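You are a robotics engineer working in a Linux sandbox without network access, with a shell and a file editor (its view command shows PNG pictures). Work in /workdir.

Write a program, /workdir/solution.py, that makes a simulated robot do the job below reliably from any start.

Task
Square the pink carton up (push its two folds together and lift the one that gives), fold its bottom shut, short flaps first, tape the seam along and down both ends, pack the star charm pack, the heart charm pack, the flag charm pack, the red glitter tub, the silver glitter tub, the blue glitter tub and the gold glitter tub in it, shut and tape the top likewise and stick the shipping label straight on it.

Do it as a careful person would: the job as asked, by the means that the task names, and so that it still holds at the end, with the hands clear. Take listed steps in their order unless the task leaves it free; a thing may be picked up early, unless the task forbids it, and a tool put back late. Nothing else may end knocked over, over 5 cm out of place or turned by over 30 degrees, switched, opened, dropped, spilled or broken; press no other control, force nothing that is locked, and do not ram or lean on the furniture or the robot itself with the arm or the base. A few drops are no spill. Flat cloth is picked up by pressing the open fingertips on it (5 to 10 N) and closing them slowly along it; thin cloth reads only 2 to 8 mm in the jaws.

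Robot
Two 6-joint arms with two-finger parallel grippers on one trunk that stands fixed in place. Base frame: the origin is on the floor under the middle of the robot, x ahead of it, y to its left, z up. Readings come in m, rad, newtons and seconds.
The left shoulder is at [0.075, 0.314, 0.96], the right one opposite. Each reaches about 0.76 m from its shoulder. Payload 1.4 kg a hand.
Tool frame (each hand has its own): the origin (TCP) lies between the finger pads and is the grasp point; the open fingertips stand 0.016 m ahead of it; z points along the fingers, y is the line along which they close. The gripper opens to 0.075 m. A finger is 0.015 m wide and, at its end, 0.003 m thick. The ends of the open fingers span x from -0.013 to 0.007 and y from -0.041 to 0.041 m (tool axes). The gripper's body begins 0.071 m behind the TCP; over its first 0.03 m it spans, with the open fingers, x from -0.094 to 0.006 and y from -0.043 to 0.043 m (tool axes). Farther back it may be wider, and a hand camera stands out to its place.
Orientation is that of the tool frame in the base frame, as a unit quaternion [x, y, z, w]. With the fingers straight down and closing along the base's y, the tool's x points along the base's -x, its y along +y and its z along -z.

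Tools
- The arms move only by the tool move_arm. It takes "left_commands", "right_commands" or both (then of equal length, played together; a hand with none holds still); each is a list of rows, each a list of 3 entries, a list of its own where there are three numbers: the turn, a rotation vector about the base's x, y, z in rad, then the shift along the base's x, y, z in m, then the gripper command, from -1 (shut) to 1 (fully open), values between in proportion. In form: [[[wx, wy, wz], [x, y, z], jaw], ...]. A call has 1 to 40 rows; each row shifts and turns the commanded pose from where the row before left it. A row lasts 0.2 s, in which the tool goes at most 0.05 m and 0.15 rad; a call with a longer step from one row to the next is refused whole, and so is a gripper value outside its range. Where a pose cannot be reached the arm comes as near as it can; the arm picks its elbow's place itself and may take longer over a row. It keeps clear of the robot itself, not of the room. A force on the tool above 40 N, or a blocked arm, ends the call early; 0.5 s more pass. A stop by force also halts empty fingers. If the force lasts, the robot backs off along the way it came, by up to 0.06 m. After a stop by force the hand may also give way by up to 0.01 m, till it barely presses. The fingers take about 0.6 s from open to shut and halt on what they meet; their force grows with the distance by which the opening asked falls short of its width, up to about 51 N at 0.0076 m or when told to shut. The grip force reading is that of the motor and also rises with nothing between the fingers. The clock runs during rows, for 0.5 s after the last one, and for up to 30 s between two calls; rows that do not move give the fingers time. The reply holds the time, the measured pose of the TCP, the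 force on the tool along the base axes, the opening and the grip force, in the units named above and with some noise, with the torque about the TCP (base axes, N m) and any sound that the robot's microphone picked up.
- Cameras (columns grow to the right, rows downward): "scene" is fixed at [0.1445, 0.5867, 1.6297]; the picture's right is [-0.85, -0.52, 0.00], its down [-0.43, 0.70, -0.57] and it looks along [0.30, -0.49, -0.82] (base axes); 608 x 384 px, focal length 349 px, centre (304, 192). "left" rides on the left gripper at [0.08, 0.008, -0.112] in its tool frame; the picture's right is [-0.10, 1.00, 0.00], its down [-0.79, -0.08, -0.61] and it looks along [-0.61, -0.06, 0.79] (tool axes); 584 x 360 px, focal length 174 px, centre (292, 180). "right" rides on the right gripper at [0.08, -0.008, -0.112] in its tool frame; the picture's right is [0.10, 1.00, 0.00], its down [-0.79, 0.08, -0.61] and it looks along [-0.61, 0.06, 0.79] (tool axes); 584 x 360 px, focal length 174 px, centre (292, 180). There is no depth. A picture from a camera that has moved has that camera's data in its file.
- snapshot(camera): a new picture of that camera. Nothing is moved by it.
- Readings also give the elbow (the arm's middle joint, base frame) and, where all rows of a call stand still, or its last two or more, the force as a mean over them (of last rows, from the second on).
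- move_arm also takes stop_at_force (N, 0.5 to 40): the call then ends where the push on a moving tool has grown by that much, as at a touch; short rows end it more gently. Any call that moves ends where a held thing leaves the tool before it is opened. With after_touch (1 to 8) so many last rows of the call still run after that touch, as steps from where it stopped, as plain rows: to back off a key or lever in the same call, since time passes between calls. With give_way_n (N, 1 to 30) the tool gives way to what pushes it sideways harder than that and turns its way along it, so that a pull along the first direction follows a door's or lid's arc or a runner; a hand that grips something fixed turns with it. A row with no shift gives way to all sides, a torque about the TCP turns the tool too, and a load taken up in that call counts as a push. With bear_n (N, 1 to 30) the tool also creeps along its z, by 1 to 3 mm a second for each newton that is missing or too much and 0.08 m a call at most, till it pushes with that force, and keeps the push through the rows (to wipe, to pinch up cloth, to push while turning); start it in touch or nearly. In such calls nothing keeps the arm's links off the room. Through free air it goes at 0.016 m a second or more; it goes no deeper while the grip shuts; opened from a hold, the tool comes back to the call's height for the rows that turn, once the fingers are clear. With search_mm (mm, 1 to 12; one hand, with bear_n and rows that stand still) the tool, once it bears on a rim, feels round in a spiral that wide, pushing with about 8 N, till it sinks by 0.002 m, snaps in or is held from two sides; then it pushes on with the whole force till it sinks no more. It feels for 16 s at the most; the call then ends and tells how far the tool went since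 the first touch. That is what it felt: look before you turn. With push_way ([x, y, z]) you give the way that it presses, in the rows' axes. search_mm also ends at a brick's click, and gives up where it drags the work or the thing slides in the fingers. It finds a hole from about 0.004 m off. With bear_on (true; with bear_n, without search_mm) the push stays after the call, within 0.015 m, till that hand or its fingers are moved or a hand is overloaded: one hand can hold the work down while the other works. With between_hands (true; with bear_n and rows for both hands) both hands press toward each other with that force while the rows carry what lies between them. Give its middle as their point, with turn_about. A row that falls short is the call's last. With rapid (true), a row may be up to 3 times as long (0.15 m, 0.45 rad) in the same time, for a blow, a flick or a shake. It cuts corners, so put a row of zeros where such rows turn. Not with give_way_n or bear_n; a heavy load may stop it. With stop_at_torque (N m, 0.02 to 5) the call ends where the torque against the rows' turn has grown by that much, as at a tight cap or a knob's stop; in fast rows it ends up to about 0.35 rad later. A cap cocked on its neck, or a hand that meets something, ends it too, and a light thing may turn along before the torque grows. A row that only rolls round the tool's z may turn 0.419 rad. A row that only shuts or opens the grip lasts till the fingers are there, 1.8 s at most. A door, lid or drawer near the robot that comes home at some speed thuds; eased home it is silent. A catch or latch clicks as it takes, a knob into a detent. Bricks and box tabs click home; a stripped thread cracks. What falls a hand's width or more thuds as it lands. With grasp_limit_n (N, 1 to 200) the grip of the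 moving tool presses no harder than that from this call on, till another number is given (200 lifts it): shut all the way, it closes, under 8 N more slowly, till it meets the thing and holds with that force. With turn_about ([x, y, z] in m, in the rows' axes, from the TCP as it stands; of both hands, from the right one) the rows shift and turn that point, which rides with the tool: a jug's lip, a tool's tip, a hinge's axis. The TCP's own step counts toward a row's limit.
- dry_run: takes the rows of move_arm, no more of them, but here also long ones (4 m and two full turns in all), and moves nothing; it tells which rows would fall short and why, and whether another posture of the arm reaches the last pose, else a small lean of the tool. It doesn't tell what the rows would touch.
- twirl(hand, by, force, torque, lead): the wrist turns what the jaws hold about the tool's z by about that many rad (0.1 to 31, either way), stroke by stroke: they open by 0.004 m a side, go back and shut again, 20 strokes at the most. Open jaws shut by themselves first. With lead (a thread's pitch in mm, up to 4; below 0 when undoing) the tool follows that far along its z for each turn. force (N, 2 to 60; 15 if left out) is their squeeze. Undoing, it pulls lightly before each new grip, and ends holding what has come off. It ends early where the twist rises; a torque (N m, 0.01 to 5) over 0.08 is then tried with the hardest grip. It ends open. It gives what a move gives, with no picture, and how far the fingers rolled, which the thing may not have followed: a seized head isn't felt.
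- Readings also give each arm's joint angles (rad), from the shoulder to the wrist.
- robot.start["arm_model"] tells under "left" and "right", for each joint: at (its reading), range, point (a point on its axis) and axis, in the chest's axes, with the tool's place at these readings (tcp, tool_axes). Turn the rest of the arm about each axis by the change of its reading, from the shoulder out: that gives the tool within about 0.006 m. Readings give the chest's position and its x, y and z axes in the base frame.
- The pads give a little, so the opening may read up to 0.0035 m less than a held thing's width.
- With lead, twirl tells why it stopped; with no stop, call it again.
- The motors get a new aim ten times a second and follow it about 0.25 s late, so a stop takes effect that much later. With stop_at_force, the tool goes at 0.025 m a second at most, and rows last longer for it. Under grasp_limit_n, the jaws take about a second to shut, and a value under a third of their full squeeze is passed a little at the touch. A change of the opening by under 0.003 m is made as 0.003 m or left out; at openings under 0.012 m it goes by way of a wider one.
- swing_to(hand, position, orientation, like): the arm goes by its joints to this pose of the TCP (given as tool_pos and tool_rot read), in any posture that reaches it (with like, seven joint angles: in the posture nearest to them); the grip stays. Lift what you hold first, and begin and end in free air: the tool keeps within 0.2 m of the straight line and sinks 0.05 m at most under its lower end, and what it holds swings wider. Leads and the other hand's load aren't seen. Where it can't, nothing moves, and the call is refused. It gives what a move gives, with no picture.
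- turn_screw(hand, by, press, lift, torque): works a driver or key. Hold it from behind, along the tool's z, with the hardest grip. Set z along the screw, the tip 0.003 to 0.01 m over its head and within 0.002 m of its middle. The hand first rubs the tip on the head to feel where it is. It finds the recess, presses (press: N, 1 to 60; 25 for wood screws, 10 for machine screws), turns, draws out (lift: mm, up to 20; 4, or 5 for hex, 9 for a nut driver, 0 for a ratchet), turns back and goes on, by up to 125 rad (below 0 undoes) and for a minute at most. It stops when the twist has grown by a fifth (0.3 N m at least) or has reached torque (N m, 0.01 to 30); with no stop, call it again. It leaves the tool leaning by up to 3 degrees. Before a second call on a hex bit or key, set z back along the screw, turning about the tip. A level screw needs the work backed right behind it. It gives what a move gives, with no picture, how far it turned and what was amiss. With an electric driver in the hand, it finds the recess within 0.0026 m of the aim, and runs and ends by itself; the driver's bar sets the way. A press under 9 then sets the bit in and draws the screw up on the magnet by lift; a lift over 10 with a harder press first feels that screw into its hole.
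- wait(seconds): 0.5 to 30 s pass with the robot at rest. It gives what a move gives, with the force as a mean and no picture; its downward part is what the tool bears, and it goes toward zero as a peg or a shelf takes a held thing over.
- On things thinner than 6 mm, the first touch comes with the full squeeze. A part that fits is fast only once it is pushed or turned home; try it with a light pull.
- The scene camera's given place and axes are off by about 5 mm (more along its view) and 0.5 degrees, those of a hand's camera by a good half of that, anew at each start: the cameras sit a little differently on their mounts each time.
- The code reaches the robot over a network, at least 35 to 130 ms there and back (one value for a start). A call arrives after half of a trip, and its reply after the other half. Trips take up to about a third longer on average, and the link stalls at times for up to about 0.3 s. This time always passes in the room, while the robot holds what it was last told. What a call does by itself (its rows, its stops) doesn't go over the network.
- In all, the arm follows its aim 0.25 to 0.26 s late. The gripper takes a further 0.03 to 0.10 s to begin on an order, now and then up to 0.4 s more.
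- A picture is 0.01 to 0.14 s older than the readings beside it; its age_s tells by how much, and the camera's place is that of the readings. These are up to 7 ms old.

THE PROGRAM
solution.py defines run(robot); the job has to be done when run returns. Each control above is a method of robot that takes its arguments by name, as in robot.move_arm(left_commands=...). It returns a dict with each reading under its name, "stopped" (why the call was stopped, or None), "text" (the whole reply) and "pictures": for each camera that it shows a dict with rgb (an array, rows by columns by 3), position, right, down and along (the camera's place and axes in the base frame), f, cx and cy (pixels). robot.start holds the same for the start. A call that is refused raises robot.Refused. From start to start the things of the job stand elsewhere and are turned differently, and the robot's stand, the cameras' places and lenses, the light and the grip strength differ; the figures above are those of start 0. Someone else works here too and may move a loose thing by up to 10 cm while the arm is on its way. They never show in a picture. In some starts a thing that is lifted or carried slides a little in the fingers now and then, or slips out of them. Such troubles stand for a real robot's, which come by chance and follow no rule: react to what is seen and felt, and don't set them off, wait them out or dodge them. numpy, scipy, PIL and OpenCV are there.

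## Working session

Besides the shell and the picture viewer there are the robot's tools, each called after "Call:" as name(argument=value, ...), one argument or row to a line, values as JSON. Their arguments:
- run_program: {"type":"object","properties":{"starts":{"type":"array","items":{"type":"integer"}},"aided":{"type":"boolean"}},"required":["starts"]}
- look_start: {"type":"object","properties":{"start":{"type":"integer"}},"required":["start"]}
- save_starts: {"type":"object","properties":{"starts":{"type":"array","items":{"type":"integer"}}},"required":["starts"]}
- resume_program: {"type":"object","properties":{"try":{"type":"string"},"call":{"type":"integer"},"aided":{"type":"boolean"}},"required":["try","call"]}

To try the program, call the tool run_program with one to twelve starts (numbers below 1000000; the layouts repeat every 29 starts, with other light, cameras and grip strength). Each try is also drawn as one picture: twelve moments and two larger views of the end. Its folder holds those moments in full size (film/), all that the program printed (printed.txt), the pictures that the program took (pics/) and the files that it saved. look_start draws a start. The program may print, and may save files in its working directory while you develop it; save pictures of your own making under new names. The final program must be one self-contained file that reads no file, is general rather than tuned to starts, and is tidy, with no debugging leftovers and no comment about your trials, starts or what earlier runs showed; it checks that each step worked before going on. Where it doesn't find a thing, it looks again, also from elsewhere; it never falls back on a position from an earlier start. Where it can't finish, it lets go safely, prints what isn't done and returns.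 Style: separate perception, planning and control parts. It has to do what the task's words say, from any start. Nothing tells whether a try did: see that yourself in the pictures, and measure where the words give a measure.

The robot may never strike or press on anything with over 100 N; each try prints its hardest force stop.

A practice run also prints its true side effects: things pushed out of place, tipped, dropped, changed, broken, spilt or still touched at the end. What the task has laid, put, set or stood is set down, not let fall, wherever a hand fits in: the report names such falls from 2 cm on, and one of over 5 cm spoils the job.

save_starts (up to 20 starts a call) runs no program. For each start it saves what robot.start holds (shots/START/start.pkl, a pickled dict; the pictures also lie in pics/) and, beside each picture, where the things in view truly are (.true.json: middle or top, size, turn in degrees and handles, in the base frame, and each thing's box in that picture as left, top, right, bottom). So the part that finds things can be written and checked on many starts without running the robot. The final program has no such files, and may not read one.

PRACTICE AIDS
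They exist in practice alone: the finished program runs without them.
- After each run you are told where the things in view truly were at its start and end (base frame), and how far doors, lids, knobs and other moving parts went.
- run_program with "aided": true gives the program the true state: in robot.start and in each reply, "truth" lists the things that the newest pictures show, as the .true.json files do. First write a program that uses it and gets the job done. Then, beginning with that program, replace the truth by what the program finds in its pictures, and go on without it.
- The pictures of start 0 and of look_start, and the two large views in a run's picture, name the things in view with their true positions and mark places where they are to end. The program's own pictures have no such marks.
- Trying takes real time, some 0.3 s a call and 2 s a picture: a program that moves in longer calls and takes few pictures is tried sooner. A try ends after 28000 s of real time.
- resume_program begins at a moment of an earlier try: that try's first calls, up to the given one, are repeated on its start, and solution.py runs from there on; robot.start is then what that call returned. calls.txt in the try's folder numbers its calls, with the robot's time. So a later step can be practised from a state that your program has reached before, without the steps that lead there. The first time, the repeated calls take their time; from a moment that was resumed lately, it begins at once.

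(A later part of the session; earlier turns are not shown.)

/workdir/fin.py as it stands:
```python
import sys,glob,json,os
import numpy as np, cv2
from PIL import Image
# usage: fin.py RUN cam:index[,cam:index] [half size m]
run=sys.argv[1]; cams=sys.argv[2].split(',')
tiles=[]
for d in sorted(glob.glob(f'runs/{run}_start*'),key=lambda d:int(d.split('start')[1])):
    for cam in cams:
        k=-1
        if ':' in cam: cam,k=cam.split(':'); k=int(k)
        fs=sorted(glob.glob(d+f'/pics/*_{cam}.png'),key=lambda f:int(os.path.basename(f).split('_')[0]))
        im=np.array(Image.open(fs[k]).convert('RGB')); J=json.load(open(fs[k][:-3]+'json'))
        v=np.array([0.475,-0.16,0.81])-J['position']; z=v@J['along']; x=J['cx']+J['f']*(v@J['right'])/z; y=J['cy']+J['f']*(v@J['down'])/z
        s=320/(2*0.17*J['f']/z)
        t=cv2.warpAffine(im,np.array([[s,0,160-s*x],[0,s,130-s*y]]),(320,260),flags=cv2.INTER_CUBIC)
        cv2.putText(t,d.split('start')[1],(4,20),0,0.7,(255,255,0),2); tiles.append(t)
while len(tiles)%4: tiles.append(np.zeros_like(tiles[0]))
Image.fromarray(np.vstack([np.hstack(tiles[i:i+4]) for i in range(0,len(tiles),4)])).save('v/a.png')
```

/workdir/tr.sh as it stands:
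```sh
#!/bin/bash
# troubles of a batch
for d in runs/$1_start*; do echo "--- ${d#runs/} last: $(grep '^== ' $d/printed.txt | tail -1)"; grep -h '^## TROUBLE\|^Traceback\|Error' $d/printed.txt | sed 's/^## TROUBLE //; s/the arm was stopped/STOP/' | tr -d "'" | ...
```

Call:
run_program(
  starts=[87,89,90,91,95,97,101,103,106,107,112,114],
  aided=true,
)

```text
start 87: the program ran to its end; ended at 1140 s after 820 calls; force stops 0; side effects: none; picture: runs/071_start87/film.png
truly, at the start (base frame, m): star charm pack middle [0.421, 0.162, 0.753], turned 93.0 degrees; pink carton inside top [0.47, -0.086, 0.818], turned -95.0 degrees; heart charm pack middle [0.429, 0.275, 0.753], turned 112.0 degrees; flag charm pack middle [0.509, 0.08, 0.753], turned -77.0 degrees; red glitter tub middle [0.516, 0.288, 0.758], turned 105.0 degrees; silver glitter tub middle [0.386, 0.087, 0.758], turned -147.0 degrees; blue glitter tub middle [0.54, 0.2, 0.758], turned -71.0 degrees; gold glitter tub middle [0.627, 0.279, 0.758], turned 29.0 degrees; shipping label middle [0.621, 0.141, 0.815], turned -70.0 degrees; ball of twine middle [0.45, 0.4, 0.775], turned 40.0 degrees; pink carton front bottom flap middle [0.426, -0.083, 0.742], turned to 0.0 degrees (shut 90.0, open 0.0); pink carton left bottom flap middle [0.433, -0.048, 0.748], turned to 0.0 degrees (shut 90.0, open 0.0); pink carton back bottom flap middle [0.414, -0.232, 0.751], turned to 0.0 degrees (shut 90.0, open 0.0); pink carton right bottom flap middle [0.415, -0.267, 0.744], turned to -0.0 degrees (shut 90.0, open 0.0); pink carton left wall middle [0.518, -0.055, 0.748], turned to 2.0 degrees (shut 90.0, open 0.0); pink carton back wall middle [0.503, -0.239, 0.751], turned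 to 178.0 degrees (shut 90.0, open 0.0)
truly, at the end (base frame, m): pink carton middle [0.505, -0.09, 0.792], turned -39.0 degrees; shipping label middle [0.482, -0.116, 0.845], turned -129.0 degrees; ball of twine middle [0.45, 0.4, 0.775], turned 40.0 degrees; blue tape gun middle [0.47, -0.425, 0.769], turned 11.0 degrees; pink carton back wall middle [0.411, -0.212, 0.792], turned to 91.5 degrees (shut 90.0, open 0.0); pink carton back top flap middle [0.435, -0.182, 0.843], turned to 90.1 degrees (shut 90.0, open 0.0); pink carton right top flap middle [0.515, -0.198, 0.839], turned to 89.9 degrees (shut 90.0, open 0.0); pink carton left top flap middle [0.402, -0.104, 0.839], turned to 89.9 degrees (shut 90.0, open 0.0); pink carton right wall middle [0.545, -0.222, 0.792], turned to 88.5 degrees (shut 90.0, open 0.0); pen pot middle [0.44, -0.695, 0.789], turned 0.0 degrees; pink carton front top flap middle [0.481, -0.12, 0.843], turned to 90.2 degrees (shut 90.0, open 0.0); pink carton left wall middle [0.372, -0.08, 0.792], turned to 88.5 degrees (shut 90.0, open 0.0); ball of twine middle [0.66, 0.37, 0.775], turned 0.0 degrees
truly, parts that move: pink carton front bottom flap turns from 90 (shut) to 0 (open) degrees: 0 at the start, -11.1 to 90.3 on the way, 90 at the end; pink carton left bottom flap turns from 90 (shut) to 0 (open) degrees: 0 at the start, 0 to 130 on the way, 89.7 at the end; pink carton back bottom flap turns from 90 (shut) to 0 (open) degrees: 0 at the start, -38.2 to 90.3 on the way, 90 at the end; pink carton right bottom flap turns from 90 (shut) to 0 (open) degrees: -0 at the start, -0 to 133.9 on the way, 89.7 at the end; pink carton left wall turns from 90 (shut) to 0 (open) degrees: 2 at the start, 2 to 135 on the way,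 88.5 at the end; pink carton back wall turns from 90 (shut) to 0 (open) degrees: 178 at the start, 45 to 178 on the way, 91.5 at the end; pink carton back top flap turns from 90 (shut) to 0 (open) degrees: 0 at the start, -41.5 to 90.3 on the way, 90.1 at the end; pink carton left top flap turns from 90 (shut) to 0 (open) degrees: 0 at the start, -61.8 to 123.7 on the way, 89.9 at the end
                                                                                                                                                                                                                                                                                                                                                                                                                                                                                                                                                                                                                                                                                                                                                                                                                                                                                                                                                                                                                                                                                                                                                                                                                                                                                                                                                                                                                                                                                                                                                                                                                                                                                                                                                                                                                                                                                                                                                                                                                                                                                       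                                                                                                                                                                                                                                                                                                                                                                                                                                                                                                           .

start 89: the program ran to its end; ended at 1134 s after 806 calls; force stops 0; side effects: none; picture: runs/071_start89/film.png
truly, at the start (base frame, m): pink carton middle [0.425, -0.185, 0.742], turned -90.0 degrees; star charm pack middle [0.278, 0.175, 0.753], turned 107.0 degrees; pink carton inside top [0.38, -0.185, 0.818], turned -90.0 degrees; heart charm pack middle [0.382, 0.172, 0.753], turned -5.0 degrees; flag charm pack middle [0.398, -0.009, 0.753], turned -2.0 degrees; red glitter tub middle [0.486, 0.159, 0.758], turned -143.0 degrees; silver glitter tub middle [0.497, 0.038, 0.758], turned -173.0 degrees; blue glitter tub middle [0.531, -0.043, 0.758], turned 168.0 degrees; gold glitter tub middle [0.308, 0.011, 0.758], turned -171.0 degrees; shipping label middle [0.573, 0.07, 0.815], turned -90.0 degrees; ball of twine middle [0.4, 0.3, 0.775], turned 40.0 degrees; pink carton left bottom flap middle [0.34, -0.15, 0.748], turned to 0.0 degrees (shut 90.0, open 0.0); pink carton front bottom flap middle [0.336, -0.185, 0.742], turned to 0.0 degrees (shut 90.0, open 0.0); pink carton left wall middle [0.425, -0.15, 0.748], turned to 2.0 degrees (shut 90.0, open 0.0); ball of twine middle [0.61, 0.27, 0.775], turned 0.0 degrees; pink carton back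 bottom flap middle [0.336, -0.335, 0.751], turned to 0.0 degrees (shut 90.0, open 0.0)
truly, at the end (base frame, m): pink carton middle [0.499, -0.089, 0.792], turned -41.0 degrees; shipping label middle [0.474, -0.112, 0.845], turned -130.0 degrees; ball of twine middle [0.4, 0.3, 0.775], turned 40.0 degrees; pink carton back wall middle [0.4, -0.207, 0.792], turned to 90.4 degrees (shut 90.0, open 0.0); pink carton back top flap middle [0.424, -0.178, 0.843], turned to 90.1 degrees (shut 90.0, open 0.0); blue tape gun middle [0.445, -0.579, 0.769], turned 10.0 degrees; pink carton right top flap middle [0.505, -0.196, 0.839], turned to 89.8 degrees (shut 90.0, open 0.0); pink carton left top flap middle [0.393, -0.1, 0.839], turned to 89.8 degrees (shut 90.0, open 0.0); pink carton right wall middle [0.534, -0.221, 0.792], turned to 89.6 degrees (shut 90.0, open 0.0); pink carton front top flap middle [0.474, -0.118, 0.843], turned to 90.1 degrees (shut 90.0, open 0.0); pink carton left wall middle [0.364, -0.075, 0.792], turned to 89.6 degrees (shut 90.0, open 0.0); ball of twine middle [0.61, 0.27, 0.775], turned 0.0 degrees; carton leaflet middle [0.664, -0.28, 0.887], turned -90.0 degrees; pen pot middle [0.39, -0.795, 0.789], turned 0.0 degrees
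truly, parts that move: pink carton left bottom flap turns from 90 (shut) to 0 (open) degrees: 0 at the start, 0 to 129 on the way, 89.7 at the end; pink carton front bottom flap turns from 90 (shut) to 0 (open) degrees: 0 at the start, -6.8 to 90.3 on the way, 90 at the end; pink carton left wall turns from 90 (shut) to 0 (open) degrees: 2 at the start, 2 to 135.1 on the way, 89.6 at the end; pink carton back bottom flap turns from 90 (shut) to 0 (open) degrees: 0 at the start, -36.3 to 90.3 on the way, 90 at the end; pink carton right bottom flap turns from 90 (shut) to 0 (open) degrees: -0 at the start, -0 to 133.7 on the way, 89.7 at the end; pink carton right wall turns from 90 (shut) to 0 (open) degrees: 2 at the start, 2 to 135.1 on the way, 89.6 at the end; pink carton back wall turns from 90 (shut) to 0 (open) degrees: 178 at the start, 45 to 178 on the way, 90.4 at the end; pink carton right top flap turns from 90 (shut) to 0 (open) degrees: -0 at the start, -58.8 to 122.4 on the way, 89.8 at the end
                                                                                                                                                                                                                                                                                                                                                                                                                                                                                                                                                                                                                                                                                                                                                                                                                                                                                                                                                                                                                                                                                                                                                                                                                                                                                                                                                                                                                              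                                                                                                                                                                                                                                                                                                                                                                                                                                                                                                                                                                                                                                                                                                                                                                                                                                                                                                                                                                                                                                                                                                                                                                    .

start 90: the program ran to its end; ended at 1170 s after 809 calls; force stops 0; side effects: none; picture: runs/071_start90/film.png
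truly, at the start (base frame, m): pink carton middle [0.437, -0.142, 0.742], turned -91.0 degrees; star charm pack middle [0.386, 0.156, 0.753], turned 154.0 degrees; pink carton inside top [0.392, -0.141, 0.818], turned -91.0 degrees; heart charm pack middle [0.475, 0.167, 0.753], turned 110.0 degrees; flag charm pack middle [0.457, 0.022, 0.753], turned -96.0 degrees; red glitter tub middle [0.328, 0.073, 0.758], turned 121.0 degrees; silver glitter tub middle [0.393, 0.069, 0.758], turned -94.0 degrees; blue glitter tub middle [0.375, 0.259, 0.758], turned 176.0 degrees; gold glitter tub middle [0.306, 0.175, 0.758], turned -124.0 degrees; shipping label middle [0.554, 0.112, 0.815], turned -88.0 degrees; pink carton left bottom flap middle [0.353, -0.105, 0.748], turned to 0.0 degrees (shut 90.0, open 0.0); pink carton front bottom flap middle [0.348, -0.14, 0.742], turned to 0.0 degrees (shut 90.0, open 0.0); ball of twine middle [0.4, 0.35, 0.775], turned 40.0 degrees; pink carton left wall middle [0.438, -0.107, 0.748], turned to 2.0 degrees (shut 90.0, open 0.0); pink carton back bottom flap middle [0.345, -0.29, 0.751], turned to 0.0 degrees (shut 90.0, open 0.0); pink carton left top flap middle [0.523, -0.109, 0.748], turned to 0.0 degrees (shut 90.0, open 0.0)
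truly, at the end (base frame, m): pink carton middle [0.493, -0.091, 0.792], turned -39.0 degrees; shipping label middle [0.465, -0.115, 0.845], turned -130.0 degrees; pink carton back wall middle [0.399, -0.212, 0.792], turned to 91.5 degrees (shut 90.0, open 0.0); pink carton back top flap middle [0.423, -0.182, 0.843], turned to 90.2 degrees (shut 90.0, open 0.0); blue tape gun middle [0.507, -0.55, 0.769], turned 6.0 degrees; pink carton left top flap middle [0.39, -0.104, 0.839], turned to 89.9 degrees (shut 90.0, open 0.0); pink carton front top flap middle [0.469, -0.12, 0.843], turned to 90.3 degrees (shut 90.0, open 0.0); ball of twine middle [0.61, 0.32, 0.775], turned 0.0 degrees; pink carton left wall middle [0.36, -0.08, 0.792], turned to 88.5 degrees (shut 90.0, open 0.0); pen pot middle [0.39, -0.745, 0.789], turned 0.0 degrees; carton leaflet middle [0.658, -0.205, 0.887], turned -92.0 degrees
truly, parts that move: pink carton left bottom flap turns from 90 (shut) to 0 (open) degrees: 0 at the start, 0 to 130.4 on the way, 89.7 at the end; pink carton front bottom flap turns from 90 (shut) to 0 (open) degrees: 0 at the start, -8.4 to 90.3 on the way, 90 at the end; pink carton left wall turns from 90 (shut) to 0 (open) degrees: 2 at the start, 2 to 135.1 on the way, 88.5 at the end; pink carton back bottom flap turns from 90 (shut) to 0 (open) degrees: 0 at the start, -38 to 90.3 on the way, 90 at the end; pink carton left top flap turns from 90 (shut) to 0 (open) degrees: 0 at the start, -61.6 to 123.3 on the way, 89.9 at the end; pink carton right bottom flap turns from 90 (shut) to 0 (open) degrees: -0 at the start, -0 to 136.8 on the way, 89.7 at the end; pink carton right wall turns from 90 (shut) to 0 (open) degrees: 2 at the start, 2 to 135.1 on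 the way, 88.5 at the end; pink carton back wall turns from 90 (shut) to 0 (open) degrees: 178 at the start, 45 to 178 on the way, 91.5 at the end
                                                                                                                                                                                                                                                                                                                                                                                                                                                                                                                                                                                                                                                                                                                                                                                                                                                                                                                                                                                                                                                                                                                                                                                                                                                                                                                                                                                                                                                                                                                                                                                                                                                                                                                                                                                                                                                                                                                                                                                                                                                                                                                                                                                                                                                                                                                                             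                                                                                                                                                                                                                                                     .

start 91: the program ran to its end; ended at 1301 s after 915 calls; force stops 0; side effects: none; picture: runs/071_start91/film.png
truly, at the start (base frame, m): pink carton middle [0.456, -0.229, 0.742], turned -109.0 degrees; star charm pack middle [0.423, 0.026, 0.753], turned -105.0 degrees; pink carton inside top [0.414, -0.215, 0.818], turned -109.0 degrees; heart charm pack middle [0.43, 0.13, 0.753], turned -78.0 degrees; flag charm pack middle [0.49, -0.065, 0.753], turned -175.0 degrees; red glitter tub middle [0.501, 0.116, 0.758], turned 80.0 degrees; silver glitter tub middle [0.269, -0.16, 0.758], turned -9.0 degrees; blue glitter tub middle [0.32, 0.071, 0.758], turned 123.0 degrees; gold glitter tub middle [0.291, -0.072, 0.758], turned -95.0 degrees; shipping label middle [0.589, 0.011, 0.815], turned -97.0 degrees; pink carton back bottom flap middle [0.324, -0.342, 0.751], turned to 0.0 degrees (shut 90.0, open 0.0); pink carton front bottom flap middle [0.372, -0.201, 0.742], turned to 0.0 degrees (shut 90.0, open 0.0); ball of twine middle [0.4, 0.25, 0.775], turned 40.0 degrees; pink carton left bottom flap middle [0.387, -0.169, 0.748], turned to 0.0 degrees (shut 90.0, open 0.0); pink carton back wall middle [0.408, -0.371, 0.751], turned to 178.0 degrees (shut 90.0, open 0.0); pink carton left wall middle [0.467, -0.196, 0.748], turned to 2.0 degrees (shut 90.0, open 0.0)
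truly, at the end (base frame, m): pink carton middle [0.499, -0.094, 0.792], turned -40.0 degrees; shipping label middle [0.472, -0.121, 0.845], turned -130.0 degrees; ball of twine middle [0.399, 0.249, 0.775], turned 41.0 degrees; pink carton back wall middle [0.402, -0.213, 0.792], turned to 90.4 degrees (shut 90.0, open 0.0); pink carton back top flap middle [0.426, -0.183, 0.843], turned to 90.2 degrees (shut 90.0, open 0.0); pink carton left top flap middle [0.394, -0.106, 0.839], turned to 89.9 degrees (shut 90.0, open 0.0); pink carton front top flap middle [0.475, -0.124, 0.843], turned to 90.2 degrees (shut 90.0, open 0.0); pink carton left wall middle [0.364, -0.082, 0.792], turned to 89.6 degrees (shut 90.0, open 0.0); carton leaflet middle [0.673, -0.321, 0.887], turned -91.0 degrees; blue tape gun middle [0.526, -0.648, 0.769], turned -7.0 degrees; ball of twine middle [0.61, 0.22, 0.775], turned 0.0 degrees
truly, parts that move: pink carton back bottom flap turns from 90 (shut) to 0 (open) degrees: 0 at the start, -37.2 to 90.3 on the way, 90 at the end; pink carton front bottom flap turns from 90 (shut) to 0 (open) degrees: 0 at the start, -9.9 to 90.3 on the way, 89.9 at the end; pink carton left bottom flap turns from 90 (shut) to 0 (open) degrees: 0 at the start, 0 to 129.8 on the way, 89.7 at the end; pink carton back wall turns from 90 (shut) to 0 (open) degrees: 178 at the start, 45 to 178 on the way, 90.4 at the end; pink carton left wall turns from 90 (shut) to 0 (open) degrees: 2 at the start, 2 to 135.1 on the way, 89.6 at the end; pink carton back top flap turns from 90 (shut) to 0 (open) degrees: 0 at the start, -41.2 to 90.3 on the way, 90.2 at the end; pink carton front top flap turns from 90 (shut) to 0 (open) degrees: 0 at the start, -1.4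 to 90.3 on the way, 90.2 at the end; pink carton left top flap turns from 90 (shut) to 0 (open) degrees: 0 at the start, -50.4 to 125.2 on the way, 89.9 at the end
                                                                                                                                                                                                                                                                                                                                                                                                                                                                                                                                                                                                                                                                                                                                                                                                                                                                                                                                                                                                                                                                                                                                                                                                                                                                                                                                                                                                                                                                                                                                                                                                                                                                                                                                                                                                                                                                                                                                                                                                                                                                                                                                                                                                                                                                                                                           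                                                                                                                                                                                                                                                                       .

start 95: the program ran to its end; ended at 1439 s after 997 calls; force stops 0; side effects: none; picture: runs/071_start95/film.png
truly, at the start (base frame, m): pink carton middle [0.485, -0.244, 0.742], turned -83.0 degrees; star charm pack middle [0.453, -0.027, 0.753], turned 81.0 degrees; pink carton inside top [0.44, -0.249, 0.818], turned -83.0 degrees; heart charm pack middle [0.527, 0.122, 0.753], turned -2.0 degrees; flag charm pack middle [0.449, 0.213, 0.753], turned -73.0 degrees; red glitter tub middle [0.667, -0.004, 0.758], turned -106.0 degrees; silver glitter tub middle [0.541, 0.003, 0.758], turned -52.0 degrees; blue glitter tub middle [0.648, -0.092, 0.758], turned 79.0 degrees; gold glitter tub middle [0.613, 0.096, 0.758], turned 176.0 degrees; shipping label middle [0.744, 0.068, 0.815], turned -92.0 degrees; pink carton left bottom flap middle [0.396, -0.219, 0.748], turned to 0.0 degrees (shut 90.0, open 0.0); pink carton front bottom flap middle [0.397, -0.254, 0.742], turned to 0.0 degrees (shut 90.0, open 0.0); pink carton left wall middle [0.48, -0.209, 0.748], turned to 2.0 degrees (shut 90.0, open 0.0); ball of twine middle [0.55, 0.25, 0.775], turned 40.0 degrees; pink carton back bottom flap middle [0.415, -0.403, 0.751], turned to 0.0 degrees (shut 90.0, open 0.0); pink carton left top flap middle [0.565, -0.198, 0.748], turned to 0.0 degrees (shut 90.0, open 0.0)
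truly, at the end (base frame, m): pink carton middle [0.55, -0.093, 0.792], turned -40.0 degrees; shipping label middle [0.526, -0.119, 0.845], turned -130.0 degrees; pink carton back wall middle [0.451, -0.21, 0.792], turned to 90.3 degrees (shut 90.0, open 0.0); pink carton back top flap middle [0.476, -0.181, 0.843], turned to 90.2 degrees (shut 90.0, open 0.0); ball of twine middle [0.55, 0.25, 0.775], turned 40.0 degrees; pink carton right top flap middle [0.557, -0.2, 0.839], turned to 89.9 degrees (shut 90.0, open 0.0); pink carton left top flap middle [0.445, -0.104, 0.839], turned to 89.9 degrees (shut 90.0, open 0.0); pink carton right wall middle [0.586, -0.224, 0.792], turned to 89.7 degrees (shut 90.0, open 0.0); pink carton front top flap middle [0.526, -0.122, 0.843], turned to 90.2 degrees (shut 90.0, open 0.0); pink carton left wall middle [0.416, -0.079, 0.792], turned to 89.7 degrees (shut 90.0, open 0.0)
truly, parts that move: pink carton left bottom flap turns from 90 (shut) to 0 (open) degrees: 0 at the start, 0 to 129.2 on the way, 89.7 at the end; pink carton front bottom flap turns from 90 (shut) to 0 (open) degrees: 0 at the start, -8.2 to 90.3 on the way, 90 at the end; pink carton left wall turns from 90 (shut) to 0 (open) degrees: 2 at the start, 2 to 135.1 on the way, 89.7 at the end; pink carton back bottom flap turns from 90 (shut) to 0 (open) degrees: 0 at the start, -37.5 to 90.3 on the way, 90 at the end; pink carton left top flap turns from 90 (shut) to 0 (open) degrees: 0 at the start, -56.4 to 125.8 on the way, 89.9 at the end; pink carton right bottom flap turns from 90 (shut) to 0 (open) degrees: -0 at the start, -0 to 134.2 on the way, 89.7 at the end; pink carton back wall turns from 90 (shut) to 0 (open) degrees: 178 at the start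, 45 to 178 on the way, 90.3 at the end; pink carton right wall turns from 90 (shut) to 0 (open) degrees: 2 at the start, 2 to 135.1 on the way, 89.7 at the end
                                                                                                                                                                                                                                                                                                                                                                                                                                                                                                                                                                                                                                                                                                                                                                                                                                                                                                                                                                                                                                                                                                                                                                                                                                                                                                                                                                                                                                                                                                                                                                                                                                                                                                                                                                                                                                                                                                                                                                                                                                                                                                                                                                                                                                                                                                                               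                                                                                                                                                                                                                                                                   .

start 97: the program ran to its end; ended at 1184 s after 852 calls; force stops 0; side effects: none; picture: runs/071_start97/film.png
truly, at the start (base frame, m): pink carton middle [0.525, -0.135, 0.742], turned -90.0 degrees; star charm pack middle [0.608, 0.064, 0.753], turned 97.0 degrees; pink carton inside top [0.48, -0.135, 0.818], turned -90.0 degrees; heart charm pack middle [0.48, 0.141, 0.753], turned 152.0 degrees; flag charm pack middle [0.499, 0.049, 0.753], turned 60.0 degrees; red glitter tub middle [0.576, 0.169, 0.758], turned -143.0 degrees; silver glitter tub middle [0.391, 0.151, 0.758], turned -126.0 degrees; blue glitter tub middle [0.662, 0.222, 0.758], turned -32.0 degrees; gold glitter tub middle [0.388, 0.042, 0.758], turned 94.0 degrees; shipping label middle [0.673, 0.12, 0.815], turned -90.0 degrees; pink carton left bottom flap middle [0.44, -0.1, 0.748], turned to 0.0 degrees (shut 90.0, open 0.0); pink carton front bottom flap middle [0.436, -0.135, 0.742], turned to 0.0 degrees (shut 90.0, open 0.0); pink carton left wall middle [0.525, -0.1, 0.748], turned to 2.0 degrees (shut 90.0, open 0.0); pink carton back bottom flap middle [0.436, -0.285, 0.751], turned to 0.0 degrees (shut 90.0, open 0.0); pink carton right bottom flap middle [0.44, -0.32, 0.744], turned to -0.0 degrees (shut 90.0, open 0.0); pink carton back wall middle [0.525, -0.285, 0.751], turned to 178.0 degrees (shut 90.0, open 0.0)
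truly, at the end (base frame, m): pink carton middle [0.552, -0.095, 0.792], turned -41.0 degrees; shipping label middle [0.528, -0.117, 0.845], turned -131.0 degrees; ball of twine middle [0.5, 0.35, 0.775], turned 40.0 degrees; pink carton back wall middle [0.453, -0.212, 0.792], turned to 90.4 degrees (shut 90.0, open 0.0); pink carton back top flap middle [0.478, -0.183, 0.843], turned to 90.2 degrees (shut 90.0, open 0.0); blue tape gun middle [0.547, -0.525, 0.769], turned 10.0 degrees; pink carton right top flap middle [0.558, -0.201, 0.839], turned to 89.9 degrees (shut 90.0, open 0.0); pink carton left top flap middle [0.447, -0.105, 0.839], turned to 89.9 degrees (shut 90.0, open 0.0); pink carton right wall middle [0.587, -0.226, 0.792], turned to 89.6 degrees (shut 90.0, open 0.0); pink carton front top flap middle [0.528, -0.124, 0.843], turned to 90.2 degrees (shut 90.0, open 0.0); pink carton left wall middle [0.418, -0.081, 0.792], turned to 89.6 degrees (shut 90.0, open 0.0); pen pot middle [0.49, -0.745, 0.789], turned 0.0 degrees
truly, parts that move: pink carton left bottom flap turns from 90 (shut) to 0 (open) degrees: 0 at the start, 0 to 132.1 on the way, 89.7 at the end; pink carton front bottom flap turns from 90 (shut) to 0 (open) degrees: 0 at the start, -11.5 to 90.3 on the way, 90 at the end; pink carton left wall turns from 90 (shut) to 0 (open) degrees: 2 at the start, 2 to 135.1 on the way, 89.6 at the end; pink carton back bottom flap turns from 90 (shut) to 0 (open) degrees: 0 at the start, -39.5 to 90.3 on the way, 90 at the end; pink carton right bottom flap turns from 90 (shut) to 0 (open) degrees: -0 at the start, -0 to 136.1 on the way, 89.7 at the end; pink carton back wall turns from 90 (shut) to 0 (open) degrees: 178 at the start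, 45 to 178 on the way, 90.4 at the end; pink carton right wall turns from 90 (shut) to 0 (open) degrees: 2 at the start, 2 to 135.1 on the way, 89.6 at the end; pink carton right top flap turns from 90 (shut) to 0 (open) degrees: -0 at the start, -58.5 to 122.8 on the way, 89.9 at the end
                                                                                                                                                                                                                                                                                                                                                                                                                                                                                                                                                                                                                                                                                                                                                                                                                                                                                                                                                                                                                                                                                                                                                                                                                                                                                                                                                                                                                                                                                                                                                                                                                                                                                                                                                                                                                                                                                                                                                                                                                                                                                                                                                                                             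                                                                                                                                                                                                                                                                                                                                                                                                     .

start 101: the program ran to its end; ended at 1394 s after 978 calls; force stops 0; side effects: none; picture: runs/071_start101/film.png
truly, at the start (base frame, m): pink carton middle [0.548, -0.272, 0.742], turned -103.0 degrees; star charm pack middle [0.614, 0.131, 0.753], turned 144.0 degrees; pink carton inside top [0.504, -0.262, 0.818], turned -103.0 degrees; heart charm pack middle [0.412, 0.081, 0.753], turned 31.0 degrees; flag charm pack middle [0.522, 0.068, 0.753], turned 42.0 degrees; red glitter tub middle [0.423, -0.049, 0.758], turned -1.0 degrees; silver glitter tub middle [0.614, -0.095, 0.758], turned -108.0 degrees; blue glitter tub middle [0.614, 0.002, 0.758], turned -165.0 degrees; gold glitter tub middle [0.497, -0.023, 0.758], turned 2.0 degrees; shipping label middle [0.695, 0.023, 0.815], turned -92.0 degrees; pink carton left bottom flap middle [0.473, -0.218, 0.748], turned to 0.0 degrees (shut 90.0, open 0.0); pink carton front bottom flap middle [0.461, -0.252, 0.742], turned to 0.0 degrees (shut 90.0, open 0.0); pink carton back bottom flap middle [0.426, -0.397, 0.751], turned to 0.0 degrees (shut 90.0, open 0.0); pink carton left wall middle [0.556, -0.238, 0.748], turned to 2.0 degrees (shut 90.0, open 0.0); pink carton right bottom flap middle [0.422, -0.433, 0.744], turned to -0.0 degrees (shut 90.0, open 0.0); pink carton back wall middle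 [0.513, -0.418, 0.751], turned to 178.0 degrees (shut 90.0, open 0.0)
truly, at the end (base frame, m): pink carton middle [0.557, -0.093, 0.792], turned -40.0 degrees; shipping label middle [0.532, -0.119, 0.845], turned -130.0 degrees; pink carton back wall middle [0.458, -0.21, 0.792], turned to 90.3 degrees (shut 90.0, open 0.0); pink carton back top flap middle [0.483, -0.181, 0.843], turned to 90.3 degrees (shut 90.0, open 0.0); ball of twine middle [0.5, 0.2, 0.775], turned 40.0 degrees; pink carton left top flap middle [0.451, -0.104, 0.839], turned to 90.0 degrees (shut 90.0, open 0.0); pink carton front top flap middle [0.532, -0.122, 0.843], turned to 90.2 degrees (shut 90.0, open 0.0); pink carton left wall middle [0.422, -0.079, 0.792], turned to 89.7 degrees (shut 90.0, open 0.0); blue tape gun middle [0.544, -0.695, 0.769], turned 5.0 degrees
truly, parts that move: pink carton left bottom flap turns from 90 (shut) to 0 (open) degrees: 0 at the start, 0 to 132 on the way, 89.7 at the end; pink carton front bottom flap turns from 90 (shut) to 0 (open) degrees: 0 at the start, -9.9 to 90.3 on the way, 90 at the end; pink carton back bottom flap turns from 90 (shut) to 0 (open) degrees: 0 at the start, -39.1 to 90.3 on the way, 90 at the end; pink carton left wall turns from 90 (shut) to 0 (open) degrees: 2 at the start, 2 to 135 on the way, 89.7 at the end; pink carton right bottom flap turns from 90 (shut) to 0 (open) degrees: -0 at the start, -0 to 134 on the way, 89.7 at the end; pink carton back wall turns from 90 (shut) to 0 (open) degrees: 178 at the start, 45 to 178 on the way, 90.3 at the end; pink carton right wall turns from 90 (shut) to 0 (open) degrees: 2 at the start, 2 to 135 on the way, 89.7 at the end; pink carton left top flap turns from 90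 (shut) to 0 (open) degrees: 0 at the start, -58.3 to 125.2 on the way, 90 at the end
                                                                                                                                                                                                                                                                                                                                                                                                                                                                                                                                                                                                                                                                                                                                                                                                                                                                                                                                                                                                                                                                                                                                                                                                                                                                                                                                                                                                                                                                                                                                                                                                                                                                                                                                                                                                                                                                                                                                                                                                                                                                                                                                                                                                                                                                                                                                                                                                          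                                                                                                                                                                                        .

start 103: the program ran to its end; ended at 1202 s after 879 calls; force stops 0; side effects: none; picture: runs/071_start103/film.png
truly, at the start (base frame, m): pink carton middle [0.552, -0.21, 0.742], turned -99.0 degrees; star charm pack middle [0.421, 0.033, 0.753], turned -179.0 degrees; pink carton inside top [0.508, -0.203, 0.818], turned -99.0 degrees; heart charm pack middle [0.615, 0.204, 0.753], turned -4.0 degrees; flag charm pack middle [0.5, 0.006, 0.753], turned -88.0 degrees; red glitter tub middle [0.381, -0.108, 0.758], turned -30.0 degrees; silver glitter tub middle [0.569, 0.091, 0.758], turned -70.0 degrees; blue glitter tub middle [0.37, 0.151, 0.758], turned 50.0 degrees; gold glitter tub middle [0.609, -0.001, 0.758], turned 19.0 degrees; shipping label middle [0.684, 0.074, 0.815], turned -95.0 degrees; pink carton left bottom flap middle [0.474, -0.162, 0.748], turned to 0.0 degrees (shut 90.0, open 0.0); pink carton front bottom flap middle [0.464, -0.196, 0.742], turned to 0.0 degrees (shut 90.0, open 0.0); pink carton back bottom flap middle [0.44, -0.344, 0.751], turned to 0.0 degrees (shut 90.0, open 0.0); ball of twine middle [0.5, 0.3, 0.775], turned 40.0 degrees; pink carton left wall middle [0.558, -0.176, 0.748], turned to 2.0 degrees (shut 90.0, open 0.0); pink carton right bottom flap middle [0.439, -0.379, 0.744], turned to -0.0 degrees (shut 90.0, open 0.0)
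truly, at the end (base frame, m): pink carton middle [0.555, -0.097, 0.792], turned -41.0 degrees; shipping label middle [0.531, -0.126, 0.845], turned -130.0 degrees; ball of twine middle [0.5, 0.3, 0.775], turned 40.0 degrees; pink carton back wall middle [0.455, -0.214, 0.792], turned to 90.3 degrees (shut 90.0, open 0.0); pink carton back top flap middle [0.48, -0.185, 0.843], turned to 90.2 degrees (shut 90.0, open 0.0); pink carton right top flap middle [0.561, -0.204, 0.839], turned to 89.9 degrees (shut 90.0, open 0.0); pink carton left top flap middle [0.449, -0.108, 0.839], turned to 89.9 degrees (shut 90.0, open 0.0); pink carton right wall middle [0.59, -0.229, 0.792], turned to 89.7 degrees (shut 90.0, open 0.0); pink carton front top flap middle [0.53, -0.126, 0.843], turned to 90.2 degrees (shut 90.0, open 0.0); blue tape gun middle [0.578, -0.58, 0.769], turned -2.0 degrees; pink carton left wall middle [0.42, -0.083, 0.792], turned to 89.7 degrees (shut 90.0, open 0.0)
truly, parts that move: pink carton left bottom flap turns from 90 (shut) to 0 (open) degrees: 0 at the start, 0 to 129.3 on the way, 89.7 at the end; pink carton front bottom flap turns from 90 (shut) to 0 (open) degrees: 0 at the start, -10 to 90.3 on the way, 90 at the end; pink carton back bottom flap turns from 90 (shut) to 0 (open) degrees: 0 at the start, -39.8 to 90.3 on the way, 90 at the end; pink carton left wall turns from 90 (shut) to 0 (open) degrees: 2 at the start, 2 to 135 on the way, 89.7 at the end; pink carton right bottom flap turns from 90 (shut) to 0 (open) degrees: -0 at the start, -0 to 136.1 on the way, 89.7 at the end; pink carton right wall turns from 90 (shut) to 0 (open) degrees: 2 at the start, 2 to 135 on the way, 89.7 at the end; pink carton back wall turns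 from 90 (shut) to 0 (open) degrees: 178 at the start, 45 to 178 on the way, 90.3 at the end; pink carton right top flap turns from 90 (shut) to 0 (open) degrees: -0 at the start, -58.5 to 123.9 on the way, 89.9 at the end
                                                                                                                                                                                                                                                                                                                                                                                                                                                                                                                                                                                                                                                                                                                                                                                                                                                                                                                                                                                                                                                                                                                                                                                                                                                                                                                                                                                                                                                                                                                                                                                                                                                                                                                                                                                                                                                                                                                                                                                                                                                                                                                                                                                                                                                                 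                                                                                                                                                                                                                                                                                                                                 .

start 106: the program ran to its end; ended at 1273 s after 897 calls; force stops 0; side effects: none; picture: runs/071_start106/film.png
truly, at the start (base frame, m): star charm pack middle [0.531, -0.045, 0.753], turned 22.0 degrees; pink carton inside top [0.477, -0.225, 0.818], turned -83.0 degrees; heart charm pack middle [0.522, 0.032, 0.753], turned 82.0 degrees; flag charm pack middle [0.6, 0.128, 0.753], turned 34.0 degrees; red glitter tub middle [0.361, -0.125, 0.758], turned 173.0 degrees; silver glitter tub middle [0.445, -0.056, 0.758], turned 117.0 degrees; blue glitter tub middle [0.426, 0.108, 0.758], turned -66.0 degrees; gold glitter tub middle [0.41, 0.025, 0.758], turned -115.0 degrees; shipping label middle [0.685, 0.062, 0.815], turned -101.0 degrees; pink carton left bottom flap middle [0.433, -0.195, 0.748], turned to 0.0 degrees (shut 90.0, open 0.0); pink carton front bottom flap middle [0.433, -0.231, 0.742], turned to 0.0 degrees (shut 90.0, open 0.0); ball of twine middle [0.5, 0.25, 0.775], turned 40.0 degrees; pink carton left wall middle [0.518, -0.185, 0.748], turned to 2.0 degrees (shut 90.0, open 0.0); pink carton back bottom flap middle [0.451, -0.379, 0.751], turned to 0.0 degrees (shut 90.0, open 0.0); pink carton right bottom flap middle [0.459, -0.414, 0.744], turned to -0.0 degrees (shut 90.0, open 0.0); pink carton back wall middle [0.539, -0.369, 0.751], turned to 178.0 degrees (shut 90.0, open 0.0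)
truly, at the end (base frame, m): pink carton middle [0.552, -0.094, 0.792], turned -40.0 degrees; shipping label middle [0.529, -0.123, 0.845], turned -131.0 degrees; pink carton back wall middle [0.455, -0.214, 0.792], turned to 91.2 degrees (shut 90.0, open 0.0); pink carton back top flap middle [0.48, -0.185, 0.843], turned to 90.2 degrees (shut 90.0, open 0.0); ball of twine middle [0.5, 0.25, 0.775], turned 40.0 degrees; blue tape gun middle [0.531, -0.58, 0.769], turned 5.0 degrees; pink carton right top flap middle [0.559, -0.202, 0.839], turned to 90.0 degrees (shut 90.0, open 0.0); pink carton left top flap middle [0.447, -0.106, 0.839], turned to 90.0 degrees (shut 90.0, open 0.0); pink carton back bottom flap middle [0.48, -0.185, 0.742], turned to 90.0 degrees (shut 90.0, open 0.0); pink carton right wall middle [0.589, -0.226, 0.792], turned to 88.8 degrees (shut 90.0, open 0.0); pink carton front top flap middle [0.527, -0.123, 0.843], turned to 90.3 degrees (shut 90.0, open 0.0); pink carton left wall middle [0.418, -0.082, 0.792], turned to 88.8 degrees (shut 90.0, open 0.0)
truly, parts that move: pink carton left bottom flap turns from 90 (shut) to 0 (open) degrees: 0 at the start, 0 to 128.5 on the way, 89.7 at the end; pink carton front bottom flap turns from 90 (shut) to 0 (open) degrees: 0 at the start, -6.7 to 90.3 on the way, 90 at the end; pink carton left wall turns from 90 (shut) to 0 (open) degrees: 2 at the start, 2 to 135.1 on the way, 88.8 at the end; pink carton back bottom flap turns from 90 (shut) to 0 (open) degrees: 0 at the start, -38.7 to 90.3 on the way, 90 at the end; pink carton right bottom flap turns from 90 (shut) to 0 (open) degrees: -0 at the start, -0 to 135.9 on the way, 89.7 at the end; pink carton back wall turns from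 90 (shut) to 0 (open) degrees: 178 at the start, 45 to 178 on the way, 91.2 at the end; pink carton right wall turns from 90 (shut) to 0 (open) degrees: 2 at the start, 2 to 135.1 on the way, 88.8 at the end; pink carton right top flap turns from 90 (shut) to 0 (open) degrees: -0 at the start, -62.1 to 123.7 on the way, 90 at the end
                                                                                                                                                                                                                                                                                                                                                                                                                                                                                                                                                                                                                                                                                                                                                                                                                                                                                                                                                                                                                                                                                                                                                                                                                                                                                                                                                                                                                                                                                                                                                                                                                                                                                                                                                                                                                                                                                                                                                                                                                                                                                                                                               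                                                                                                                                                                                                                                                                                                                                                                                                                                                   .

start 107: the program ran to its end; ended at 1349 s after 948 calls; force stops 0; side effects: none; picture: runs/071_start107/film.png
truly, at the start (base frame, m): pink carton middle [0.536, -0.272, 0.742], turned -87.0 degrees; star charm pack middle [0.412, 0.111, 0.753], turned -168.0 degrees; pink carton inside top [0.491, -0.275, 0.818], turned -87.0 degrees; heart charm pack middle [0.719, 0.087, 0.753], turned -179.0 degrees; flag charm pack middle [0.586, -0.079, 0.753], turned 11.0 degrees; red glitter tub middle [0.412, -0.002, 0.758], turned 93.0 degrees; silver glitter tub middle [0.402, 0.197, 0.758], turned -94.0 degrees; blue glitter tub middle [0.548, 0.104, 0.758], turned -16.0 degrees; gold glitter tub middle [0.495, -0.049, 0.758], turned -108.0 degrees; shipping label middle [0.689, -0.021, 0.815], turned -96.0 degrees; pink carton left bottom flap middle [0.449, -0.241, 0.748], turned to 0.0 degrees (shut 90.0, open 0.0); pink carton front bottom flap middle [0.447, -0.277, 0.742], turned to 0.0 degrees (shut 90.0, open 0.0); ball of twine middle [0.5, 0.25, 0.775], turned 40.0 degrees; pink carton left wall middle [0.534, -0.237, 0.748], turned to 2.0 degrees (shut 90.0, open 0.0); pink carton back bottom flap middle [0.454, -0.426, 0.751], turned to 0.0 degrees (shut 90.0, open 0.0); pink carton left top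 flap middle [0.619, -0.233, 0.748], turned to 0.0 degrees (shut 90.0, open 0.0)
truly, at the end (base frame, m): pink carton middle [0.553, -0.086, 0.792], turned -39.0 degrees; shipping label middle [0.523, -0.117, 0.845], turned -130.0 degrees; pink carton back wall middle [0.457, -0.206, 0.792], turned to 90.3 degrees (shut 90.0, open 0.0); pink carton back top flap middle [0.481, -0.176, 0.843], turned to 90.2 degrees (shut 90.0, open 0.0); ball of twine middle [0.5, 0.25, 0.775], turned 40.0 degrees; pink carton left top flap middle [0.448, -0.099, 0.839], turned to 89.9 degrees (shut 90.0, open 0.0); blue tape gun middle [0.538, -0.64, 0.769], turned 16.0 degrees; pink carton front top flap middle [0.529, -0.115, 0.843], turned to 90.2 degrees (shut 90.0, open 0.0); pink carton left wall middle [0.418, -0.075, 0.792], turned to 89.7 degrees (shut 90.0, open 0.0)
truly, parts that move: pink carton left bottom flap turns from 90 (shut) to 0 (open) degrees: 0 at the start, 0 to 134.4 on the way, 89.7 at the end; pink carton front bottom flap turns from 90 (shut) to 0 (open) degrees: 0 at the start, -12.4 to 90.3 on the way, 90 at the end; pink carton left wall turns from 90 (shut) to 0 (open) degrees: 2 at the start, 2 to 135 on the way, 89.7 at the end; pink carton back bottom flap turns from 90 (shut) to 0 (open) degrees: 0 at the start, -38.1 to 90.3 on the way, 90 at the end; pink carton left top flap turns from 90 (shut) to 0 (open) degrees: 0 at the start, -61 to 124.6 on the way, 89.9 at the end; pink carton back wall turns from 90 (shut) to 0 (open) degrees: 178 at the start, 45 to 178 on the way, 90.3 at the end; pink carton back top flap turns from 90 (shut) to 0 (open) degrees: 0 at the start, -22.9 to 90.3 on the way, 90.2 at the end; pink carton front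 top flap turns from 90 (shut) to 0 (open) degrees: 0 at the start, 0 to 90.3 on the way, 90.2 at the end
                                                                                                                                                                                                                                                                                                                                                                                                                                                                                                                                                                                                                                                                                                                                                                                                                                                                                                                                                                                                                                                                                                                                                                                                                                                                                                                                                                                                                                                                                                                                                                                                                                                                                                                                                                                                                                                                                                                                                                                                                                                                                                                                                                                                                                                                                                                                                                                      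                                                                                                                                                                                                            .

start 112: the program ran to its end; ended at 1208 s after 859 calls; force stops 1, the hardest at 40 N; side effects: none; picture: runs/071_start112/film.png
truly, at the start (base frame, m): pink carton middle [0.431, -0.277, 0.742], turned -97.0 degrees; star charm pack middle [0.44, -0.007, 0.753], turned -46.0 degrees; pink carton inside top [0.387, -0.272, 0.818], turned -97.0 degrees; heart charm pack middle [0.531, -0.028, 0.753], turned -96.0 degrees; flag charm pack middle [0.546, 0.127, 0.753], turned -65.0 degrees; red glitter tub middle [0.283, -0.03, 0.758], turned 168.0 degrees; silver glitter tub middle [0.288, -0.095, 0.758], turned 83.0 degrees; blue glitter tub middle [0.366, 0.085, 0.758], turned -90.0 degrees; gold glitter tub middle [0.424, 0.148, 0.758], turned 89.0 degrees; shipping label middle [0.614, -0.031, 0.815], turned -88.0 degrees; pink carton left bottom flap middle [0.351, -0.232, 0.748], turned to 0.0 degrees (shut 90.0, open 0.0); pink carton front bottom flap middle [0.343, -0.266, 0.742], turned to 0.0 degrees (shut 90.0, open 0.0); pink carton left wall middle [0.435, -0.242, 0.748], turned to 2.0 degrees (shut 90.0, open 0.0); ball of twine middle [0.4, 0.25, 0.775], turned 40.0 degrees; pink carton back bottom flap middle [0.324, -0.415, 0.751], turned to 0.0 degrees (shut 90.0, open 0.0); pink carton left top flap middle [0.52, -0.253, 0.748], turned to 0.0 degrees (shut 90.0, open 0.0)
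truly, at the end (base frame, m): pink carton middle [0.493, -0.094, 0.792], turned -38.0 degrees; shipping label middle [0.468, -0.119, 0.845], turned -128.0 degrees; ball of twine middle [0.4, 0.25, 0.775], turned 40.0 degrees; pink carton back wall middle [0.399, -0.216, 0.792], turned to 90.4 degrees (shut 90.0, open 0.0); pink carton back top flap middle [0.423, -0.186, 0.843], turned to 90.1 degrees (shut 90.0, open 0.0); pink carton right top flap middle [0.504, -0.2, 0.839], turned to 89.8 degrees (shut 90.0, open 0.0); pink carton left top flap middle [0.388, -0.109, 0.839], turned to 89.8 degrees (shut 90.0, open 0.0); blue tape gun middle [0.48, -0.621, 0.769], turned -1.0 degrees; pink carton right wall middle [0.534, -0.224, 0.792], turned to 89.6 degrees (shut 90.0, open 0.0); pink carton front top flap middle [0.47, -0.124, 0.843], turned to 90.1 degrees (shut 90.0, open 0.0); pink carton left wall middle [0.358, -0.086, 0.792], turned to 89.6 degrees (shut 90.0, open 0.0); carton leaflet middle [0.667, -0.32, 0.887], turned -89.0 degrees; ball of twine middle [0.61, 0.22, 0.775], turned 0.0 degrees
truly, parts that move: pink carton left bottom flap turns from 90 (shut) to 0 (open) degrees: 0 at the start, 0 to 131 on the way, 89.7 at the end; pink carton front bottom flap turns from 90 (shut) to 0 (open) degrees: 0 at the start, -10.8 to 90.3 on the way, 90 at the end; pink carton left wall turns from 90 (shut) to 0 (open) degrees: 2 at the start, 2 to 135.1 on the way, 89.6 at the end; pink carton back bottom flap turns from 90 (shut) to 0 (open) degrees: 0 at the start, -37.4 to 90.3 on the way, 90 at the end; pink carton left top flap turns from 90 (shut) to 0 (open) degrees: 0 at the start, -53 to 119.6 on the way, 89.8 at the end; pink carton right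 bottom flap turns from 90 (shut) to 0 (open) degrees: -0 at the start, -0 to 133.9 on the way, 89.7 at the end; pink carton back wall turns from 90 (shut) to 0 (open) degrees: 178 at the start, 45 to 178 on the way, 90.4 at the end; pink carton right wall turns from 90 (shut) to 0 (open) degrees: 2 at the start, 2 to 135.1 on the way, 89.6 at the end
                                                                                                                                                                                                                                                                                                                                                                                                                                                                                                                                                                                                                                                                                                                                                                                                                                                                                                                                                                                                                                                                                                                                                                                                                                                                                                                                                                                                                                                                                                                                                                                                                                                                                                                                                                                                                                                                                                                                                                                                                                                                                                                              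                                                                                                                                                                                                                                                                                                                                                                                                                                                                    .

start 114: the program ran to its end; ended at 1167 s after 835 calls; force stops 0; side effects: none; picture: runs/071_start114/film.png
truly, at the start (base frame, m): pink carton middle [0.51, -0.17, 0.742], turned -90.0 degrees; star charm pack middle [0.483, 0.03, 0.753], turned 96.0 degrees; pink carton inside top [0.465, -0.171, 0.818], turned -90.0 degrees; heart charm pack middle [0.469, 0.144, 0.753], turned 110.0 degrees; flag charm pack middle [0.659, 0.079, 0.753], turned 159.0 degrees; red glitter tub middle [0.645, -0.007, 0.758], turned -132.0 degrees; silver glitter tub middle [0.675, 0.244, 0.758], turned 34.0 degrees; blue glitter tub middle [0.447, 0.24, 0.758], turned 79.0 degrees; gold glitter tub middle [0.575, 0.103, 0.758], turned 99.0 degrees; shipping label middle [0.745, 0.026, 0.815], turned -80.0 degrees; pink carton left bottom flap middle [0.425, -0.136, 0.748], turned to 0.0 degrees (shut 90.0, open 0.0); pink carton front bottom flap middle [0.421, -0.171, 0.742], turned to 0.0 degrees (shut 90.0, open 0.0); pink carton left wall middle [0.51, -0.135, 0.748], turned to 2.0 degrees (shut 90.0, open 0.0); pink carton back bottom flap middle [0.422, -0.321, 0.751], turned to 0.0 degrees (shut 90.0, open 0.0); pink carton back wall middle [0.511, -0.32, 0.751], turned to 178.0 degrees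 (shut 90.0, open 0.0); pink carton left top flap middle [0.595, -0.135, 0.748], turned to 0.0 degrees (shut 90.0, open 0.0)
truly, at the end (base frame, m): pink carton middle [0.552, -0.094, 0.792], turned -41.0 degrees; shipping label middle [0.529, -0.127, 0.845], turned -132.0 degrees; pink carton back wall middle [0.452, -0.211, 0.792], turned to 90.8 degrees (shut 90.0, open 0.0); pink carton back top flap middle [0.477, -0.182, 0.843], turned to 90.2 degrees (shut 90.0, open 0.0); ball of twine middle [0.55, 0.3, 0.775], turned 40.0 degrees; pink carton left top flap middle [0.447, -0.104, 0.839], turned to 89.8 degrees (shut 90.0, open 0.0); pink carton front top flap middle [0.527, -0.123, 0.843], turned to 90.0 degrees (shut 90.0, open 0.0); pink carton left wall middle [0.418, -0.079, 0.792], turned to 89.2 degrees (shut 90.0, open 0.0)
truly, parts that move: pink carton left bottom flap turns from 90 (shut) to 0 (open) degrees: 0 at the start, 0 to 128.9 on the way, 89.7 at the end; pink carton front bottom flap turns from 90 (shut) to 0 (open) degrees: 0 at the start, -7.8 to 90.3 on the way, 90 at the end; pink carton left wall turns from 90 (shut) to 0 (open) degrees: 2 at the start, 2 to 135.1 on the way, 89.2 at the end; pink carton back bottom flap turns from 90 (shut) to 0 (open) degrees: 0 at the start, -38.8 to 90.3 on the way, 90 at the end; pink carton back wall turns from 90 (shut) to 0 (open) degrees: 178 at the start, 45 to 178 on the way, 90.8 at the end; pink carton left top flap turns from 90 (shut) to 0 (open) degrees: 0 at the start, -58.6 to 124.7 on the way, 89.8 at the end; pink carton back top flap turns from 90 (shut) to 0 (open) degrees: 0 at the start, -40.6 to 90.3 on the way, 90.2 at the end; pink carton right bottom flap turns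 from 90 (shut) to 0 (open) degrees: -0 at the start, -0 to 138.9 on the way, 89.7 at the end
                                                                                                                                                                                                                                                                                                                                                                                                                                                                                                                                                                                                                                                                                                                                                                                                                                                                                                                                                                                                                                                                                                                                                                                                                                                                                                                                                                                                                                                                                                                                                                                                                                                                                                                                                                                                                                                                                                                                                                                                                                                                                                                                                                                                                                                                                                                                                                                                  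                                                                                                                                                                                                .
```

```bash
cd /workdir; ./tr.sh 071 230; for d in runs/071_*; do echo -n "$(basename $d) $(grep -c '^== ' $d/printed.txt) "; grep -h "tape cover" $d/printed.txt | grep -o "\[[0-9. ]*\]$" | tr '\n' ' '; echo; done; python3 fin.py 071 left
```

```text
--- 071_start101 last: == 26 smooth the label down: t=1390.8 call 977
call 955 t=1359 smooth the label down: the label is not seen to lie straight on the carton [smooth:76, expect:18]
--- 071_start103 last: == 26 smooth the label down: t=1198.5 call 878
--- 071_start106 last: == 26 smooth the label down: t=1269.1 call 896
--- 071_start107 last: == 26 smooth the label down: t=1345.7 call 947
call 545 t=765 pack 4 of the goods: the right hand missed the red glitter tub [pack:54, stow:59, take:104, expect:18]
--- 071_start112 last: == 26 smooth the label down: t=1204.2 call 858
call 826 t=1160 stick the label on: STOP: stopped in row 1 (left hand): the force on the tool passed its limit at 40 N (the readings are from [stick:44, peel:33, move:139, play:162]
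--- 071_start114 last: == 26 smooth the label down: t=1163.3 call 834
--- 071_start87 last: == 26 smooth the label down: t=1136.0 call 819
--- 071_start89 last: == 26 smooth the label down: t=1131.1 call 805
--- 071_start90 last: == 26 smooth the label down: t=1166.1 call 808
--- 071_start91 last: == 26 smooth the label down: t=1297.2 call 914
call 759 t=1071 tape the top: STOP: stopped in row 5 (right hand): the held thing left the tool; the commanded pose is now the measured [tape:145, lay_strip:119, prepare:58, go:19, travel:221]
--- 071_start95 last: == 26 smooth the label down: t=1435.3 call 996
call 501 t=702 pack 1 of the goods: STOP: stopped in row 5 (right hand): the held thing left the tool; the commanded pose is now the measured [pack:54, stow:60, go:19, travel:221, move:139]
--- 071_start97 last: == 26 smooth the label down: t=1180.2 call 851
call 568 t=797 pack 6 of the goods: something is in the way of the fingers at the blue glitter tub [pack:53, <genexpr>:53, bring:41, shift:164, take:98]
071_start101 26 [1. 1. 1.] [1. 1. 1.] 
071_start103 26 [1. 1. 1.] [1. 1. 1.] 
071_start106 26 [1. 1. 1.] [1. 1. 1.] 
071_start107 26 [1. 1. 1.] [1. 1. 1.] 
071_start112 26 [1. 1. 1.] [1. 1. 1.] 
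071_start114 26 [1. 1. 1.] [1. 1. 1.] 
071_start87 26 [1. 1. 1.] [1. 1. 1.] 
071_start89 26 [1. 1. 1.] [1. 1. 1.] 
071_start90 26 [1. 1. 1.] [1. 1. 1.] 
071_start91 26 [1. 1. 1.] [1. 1. 1.] 
071_start95 26 [1. 1. 1.] [1. 1. 1.] 
071_start97 26 [1. 1. 1.] [1. 1. 1.] 
```

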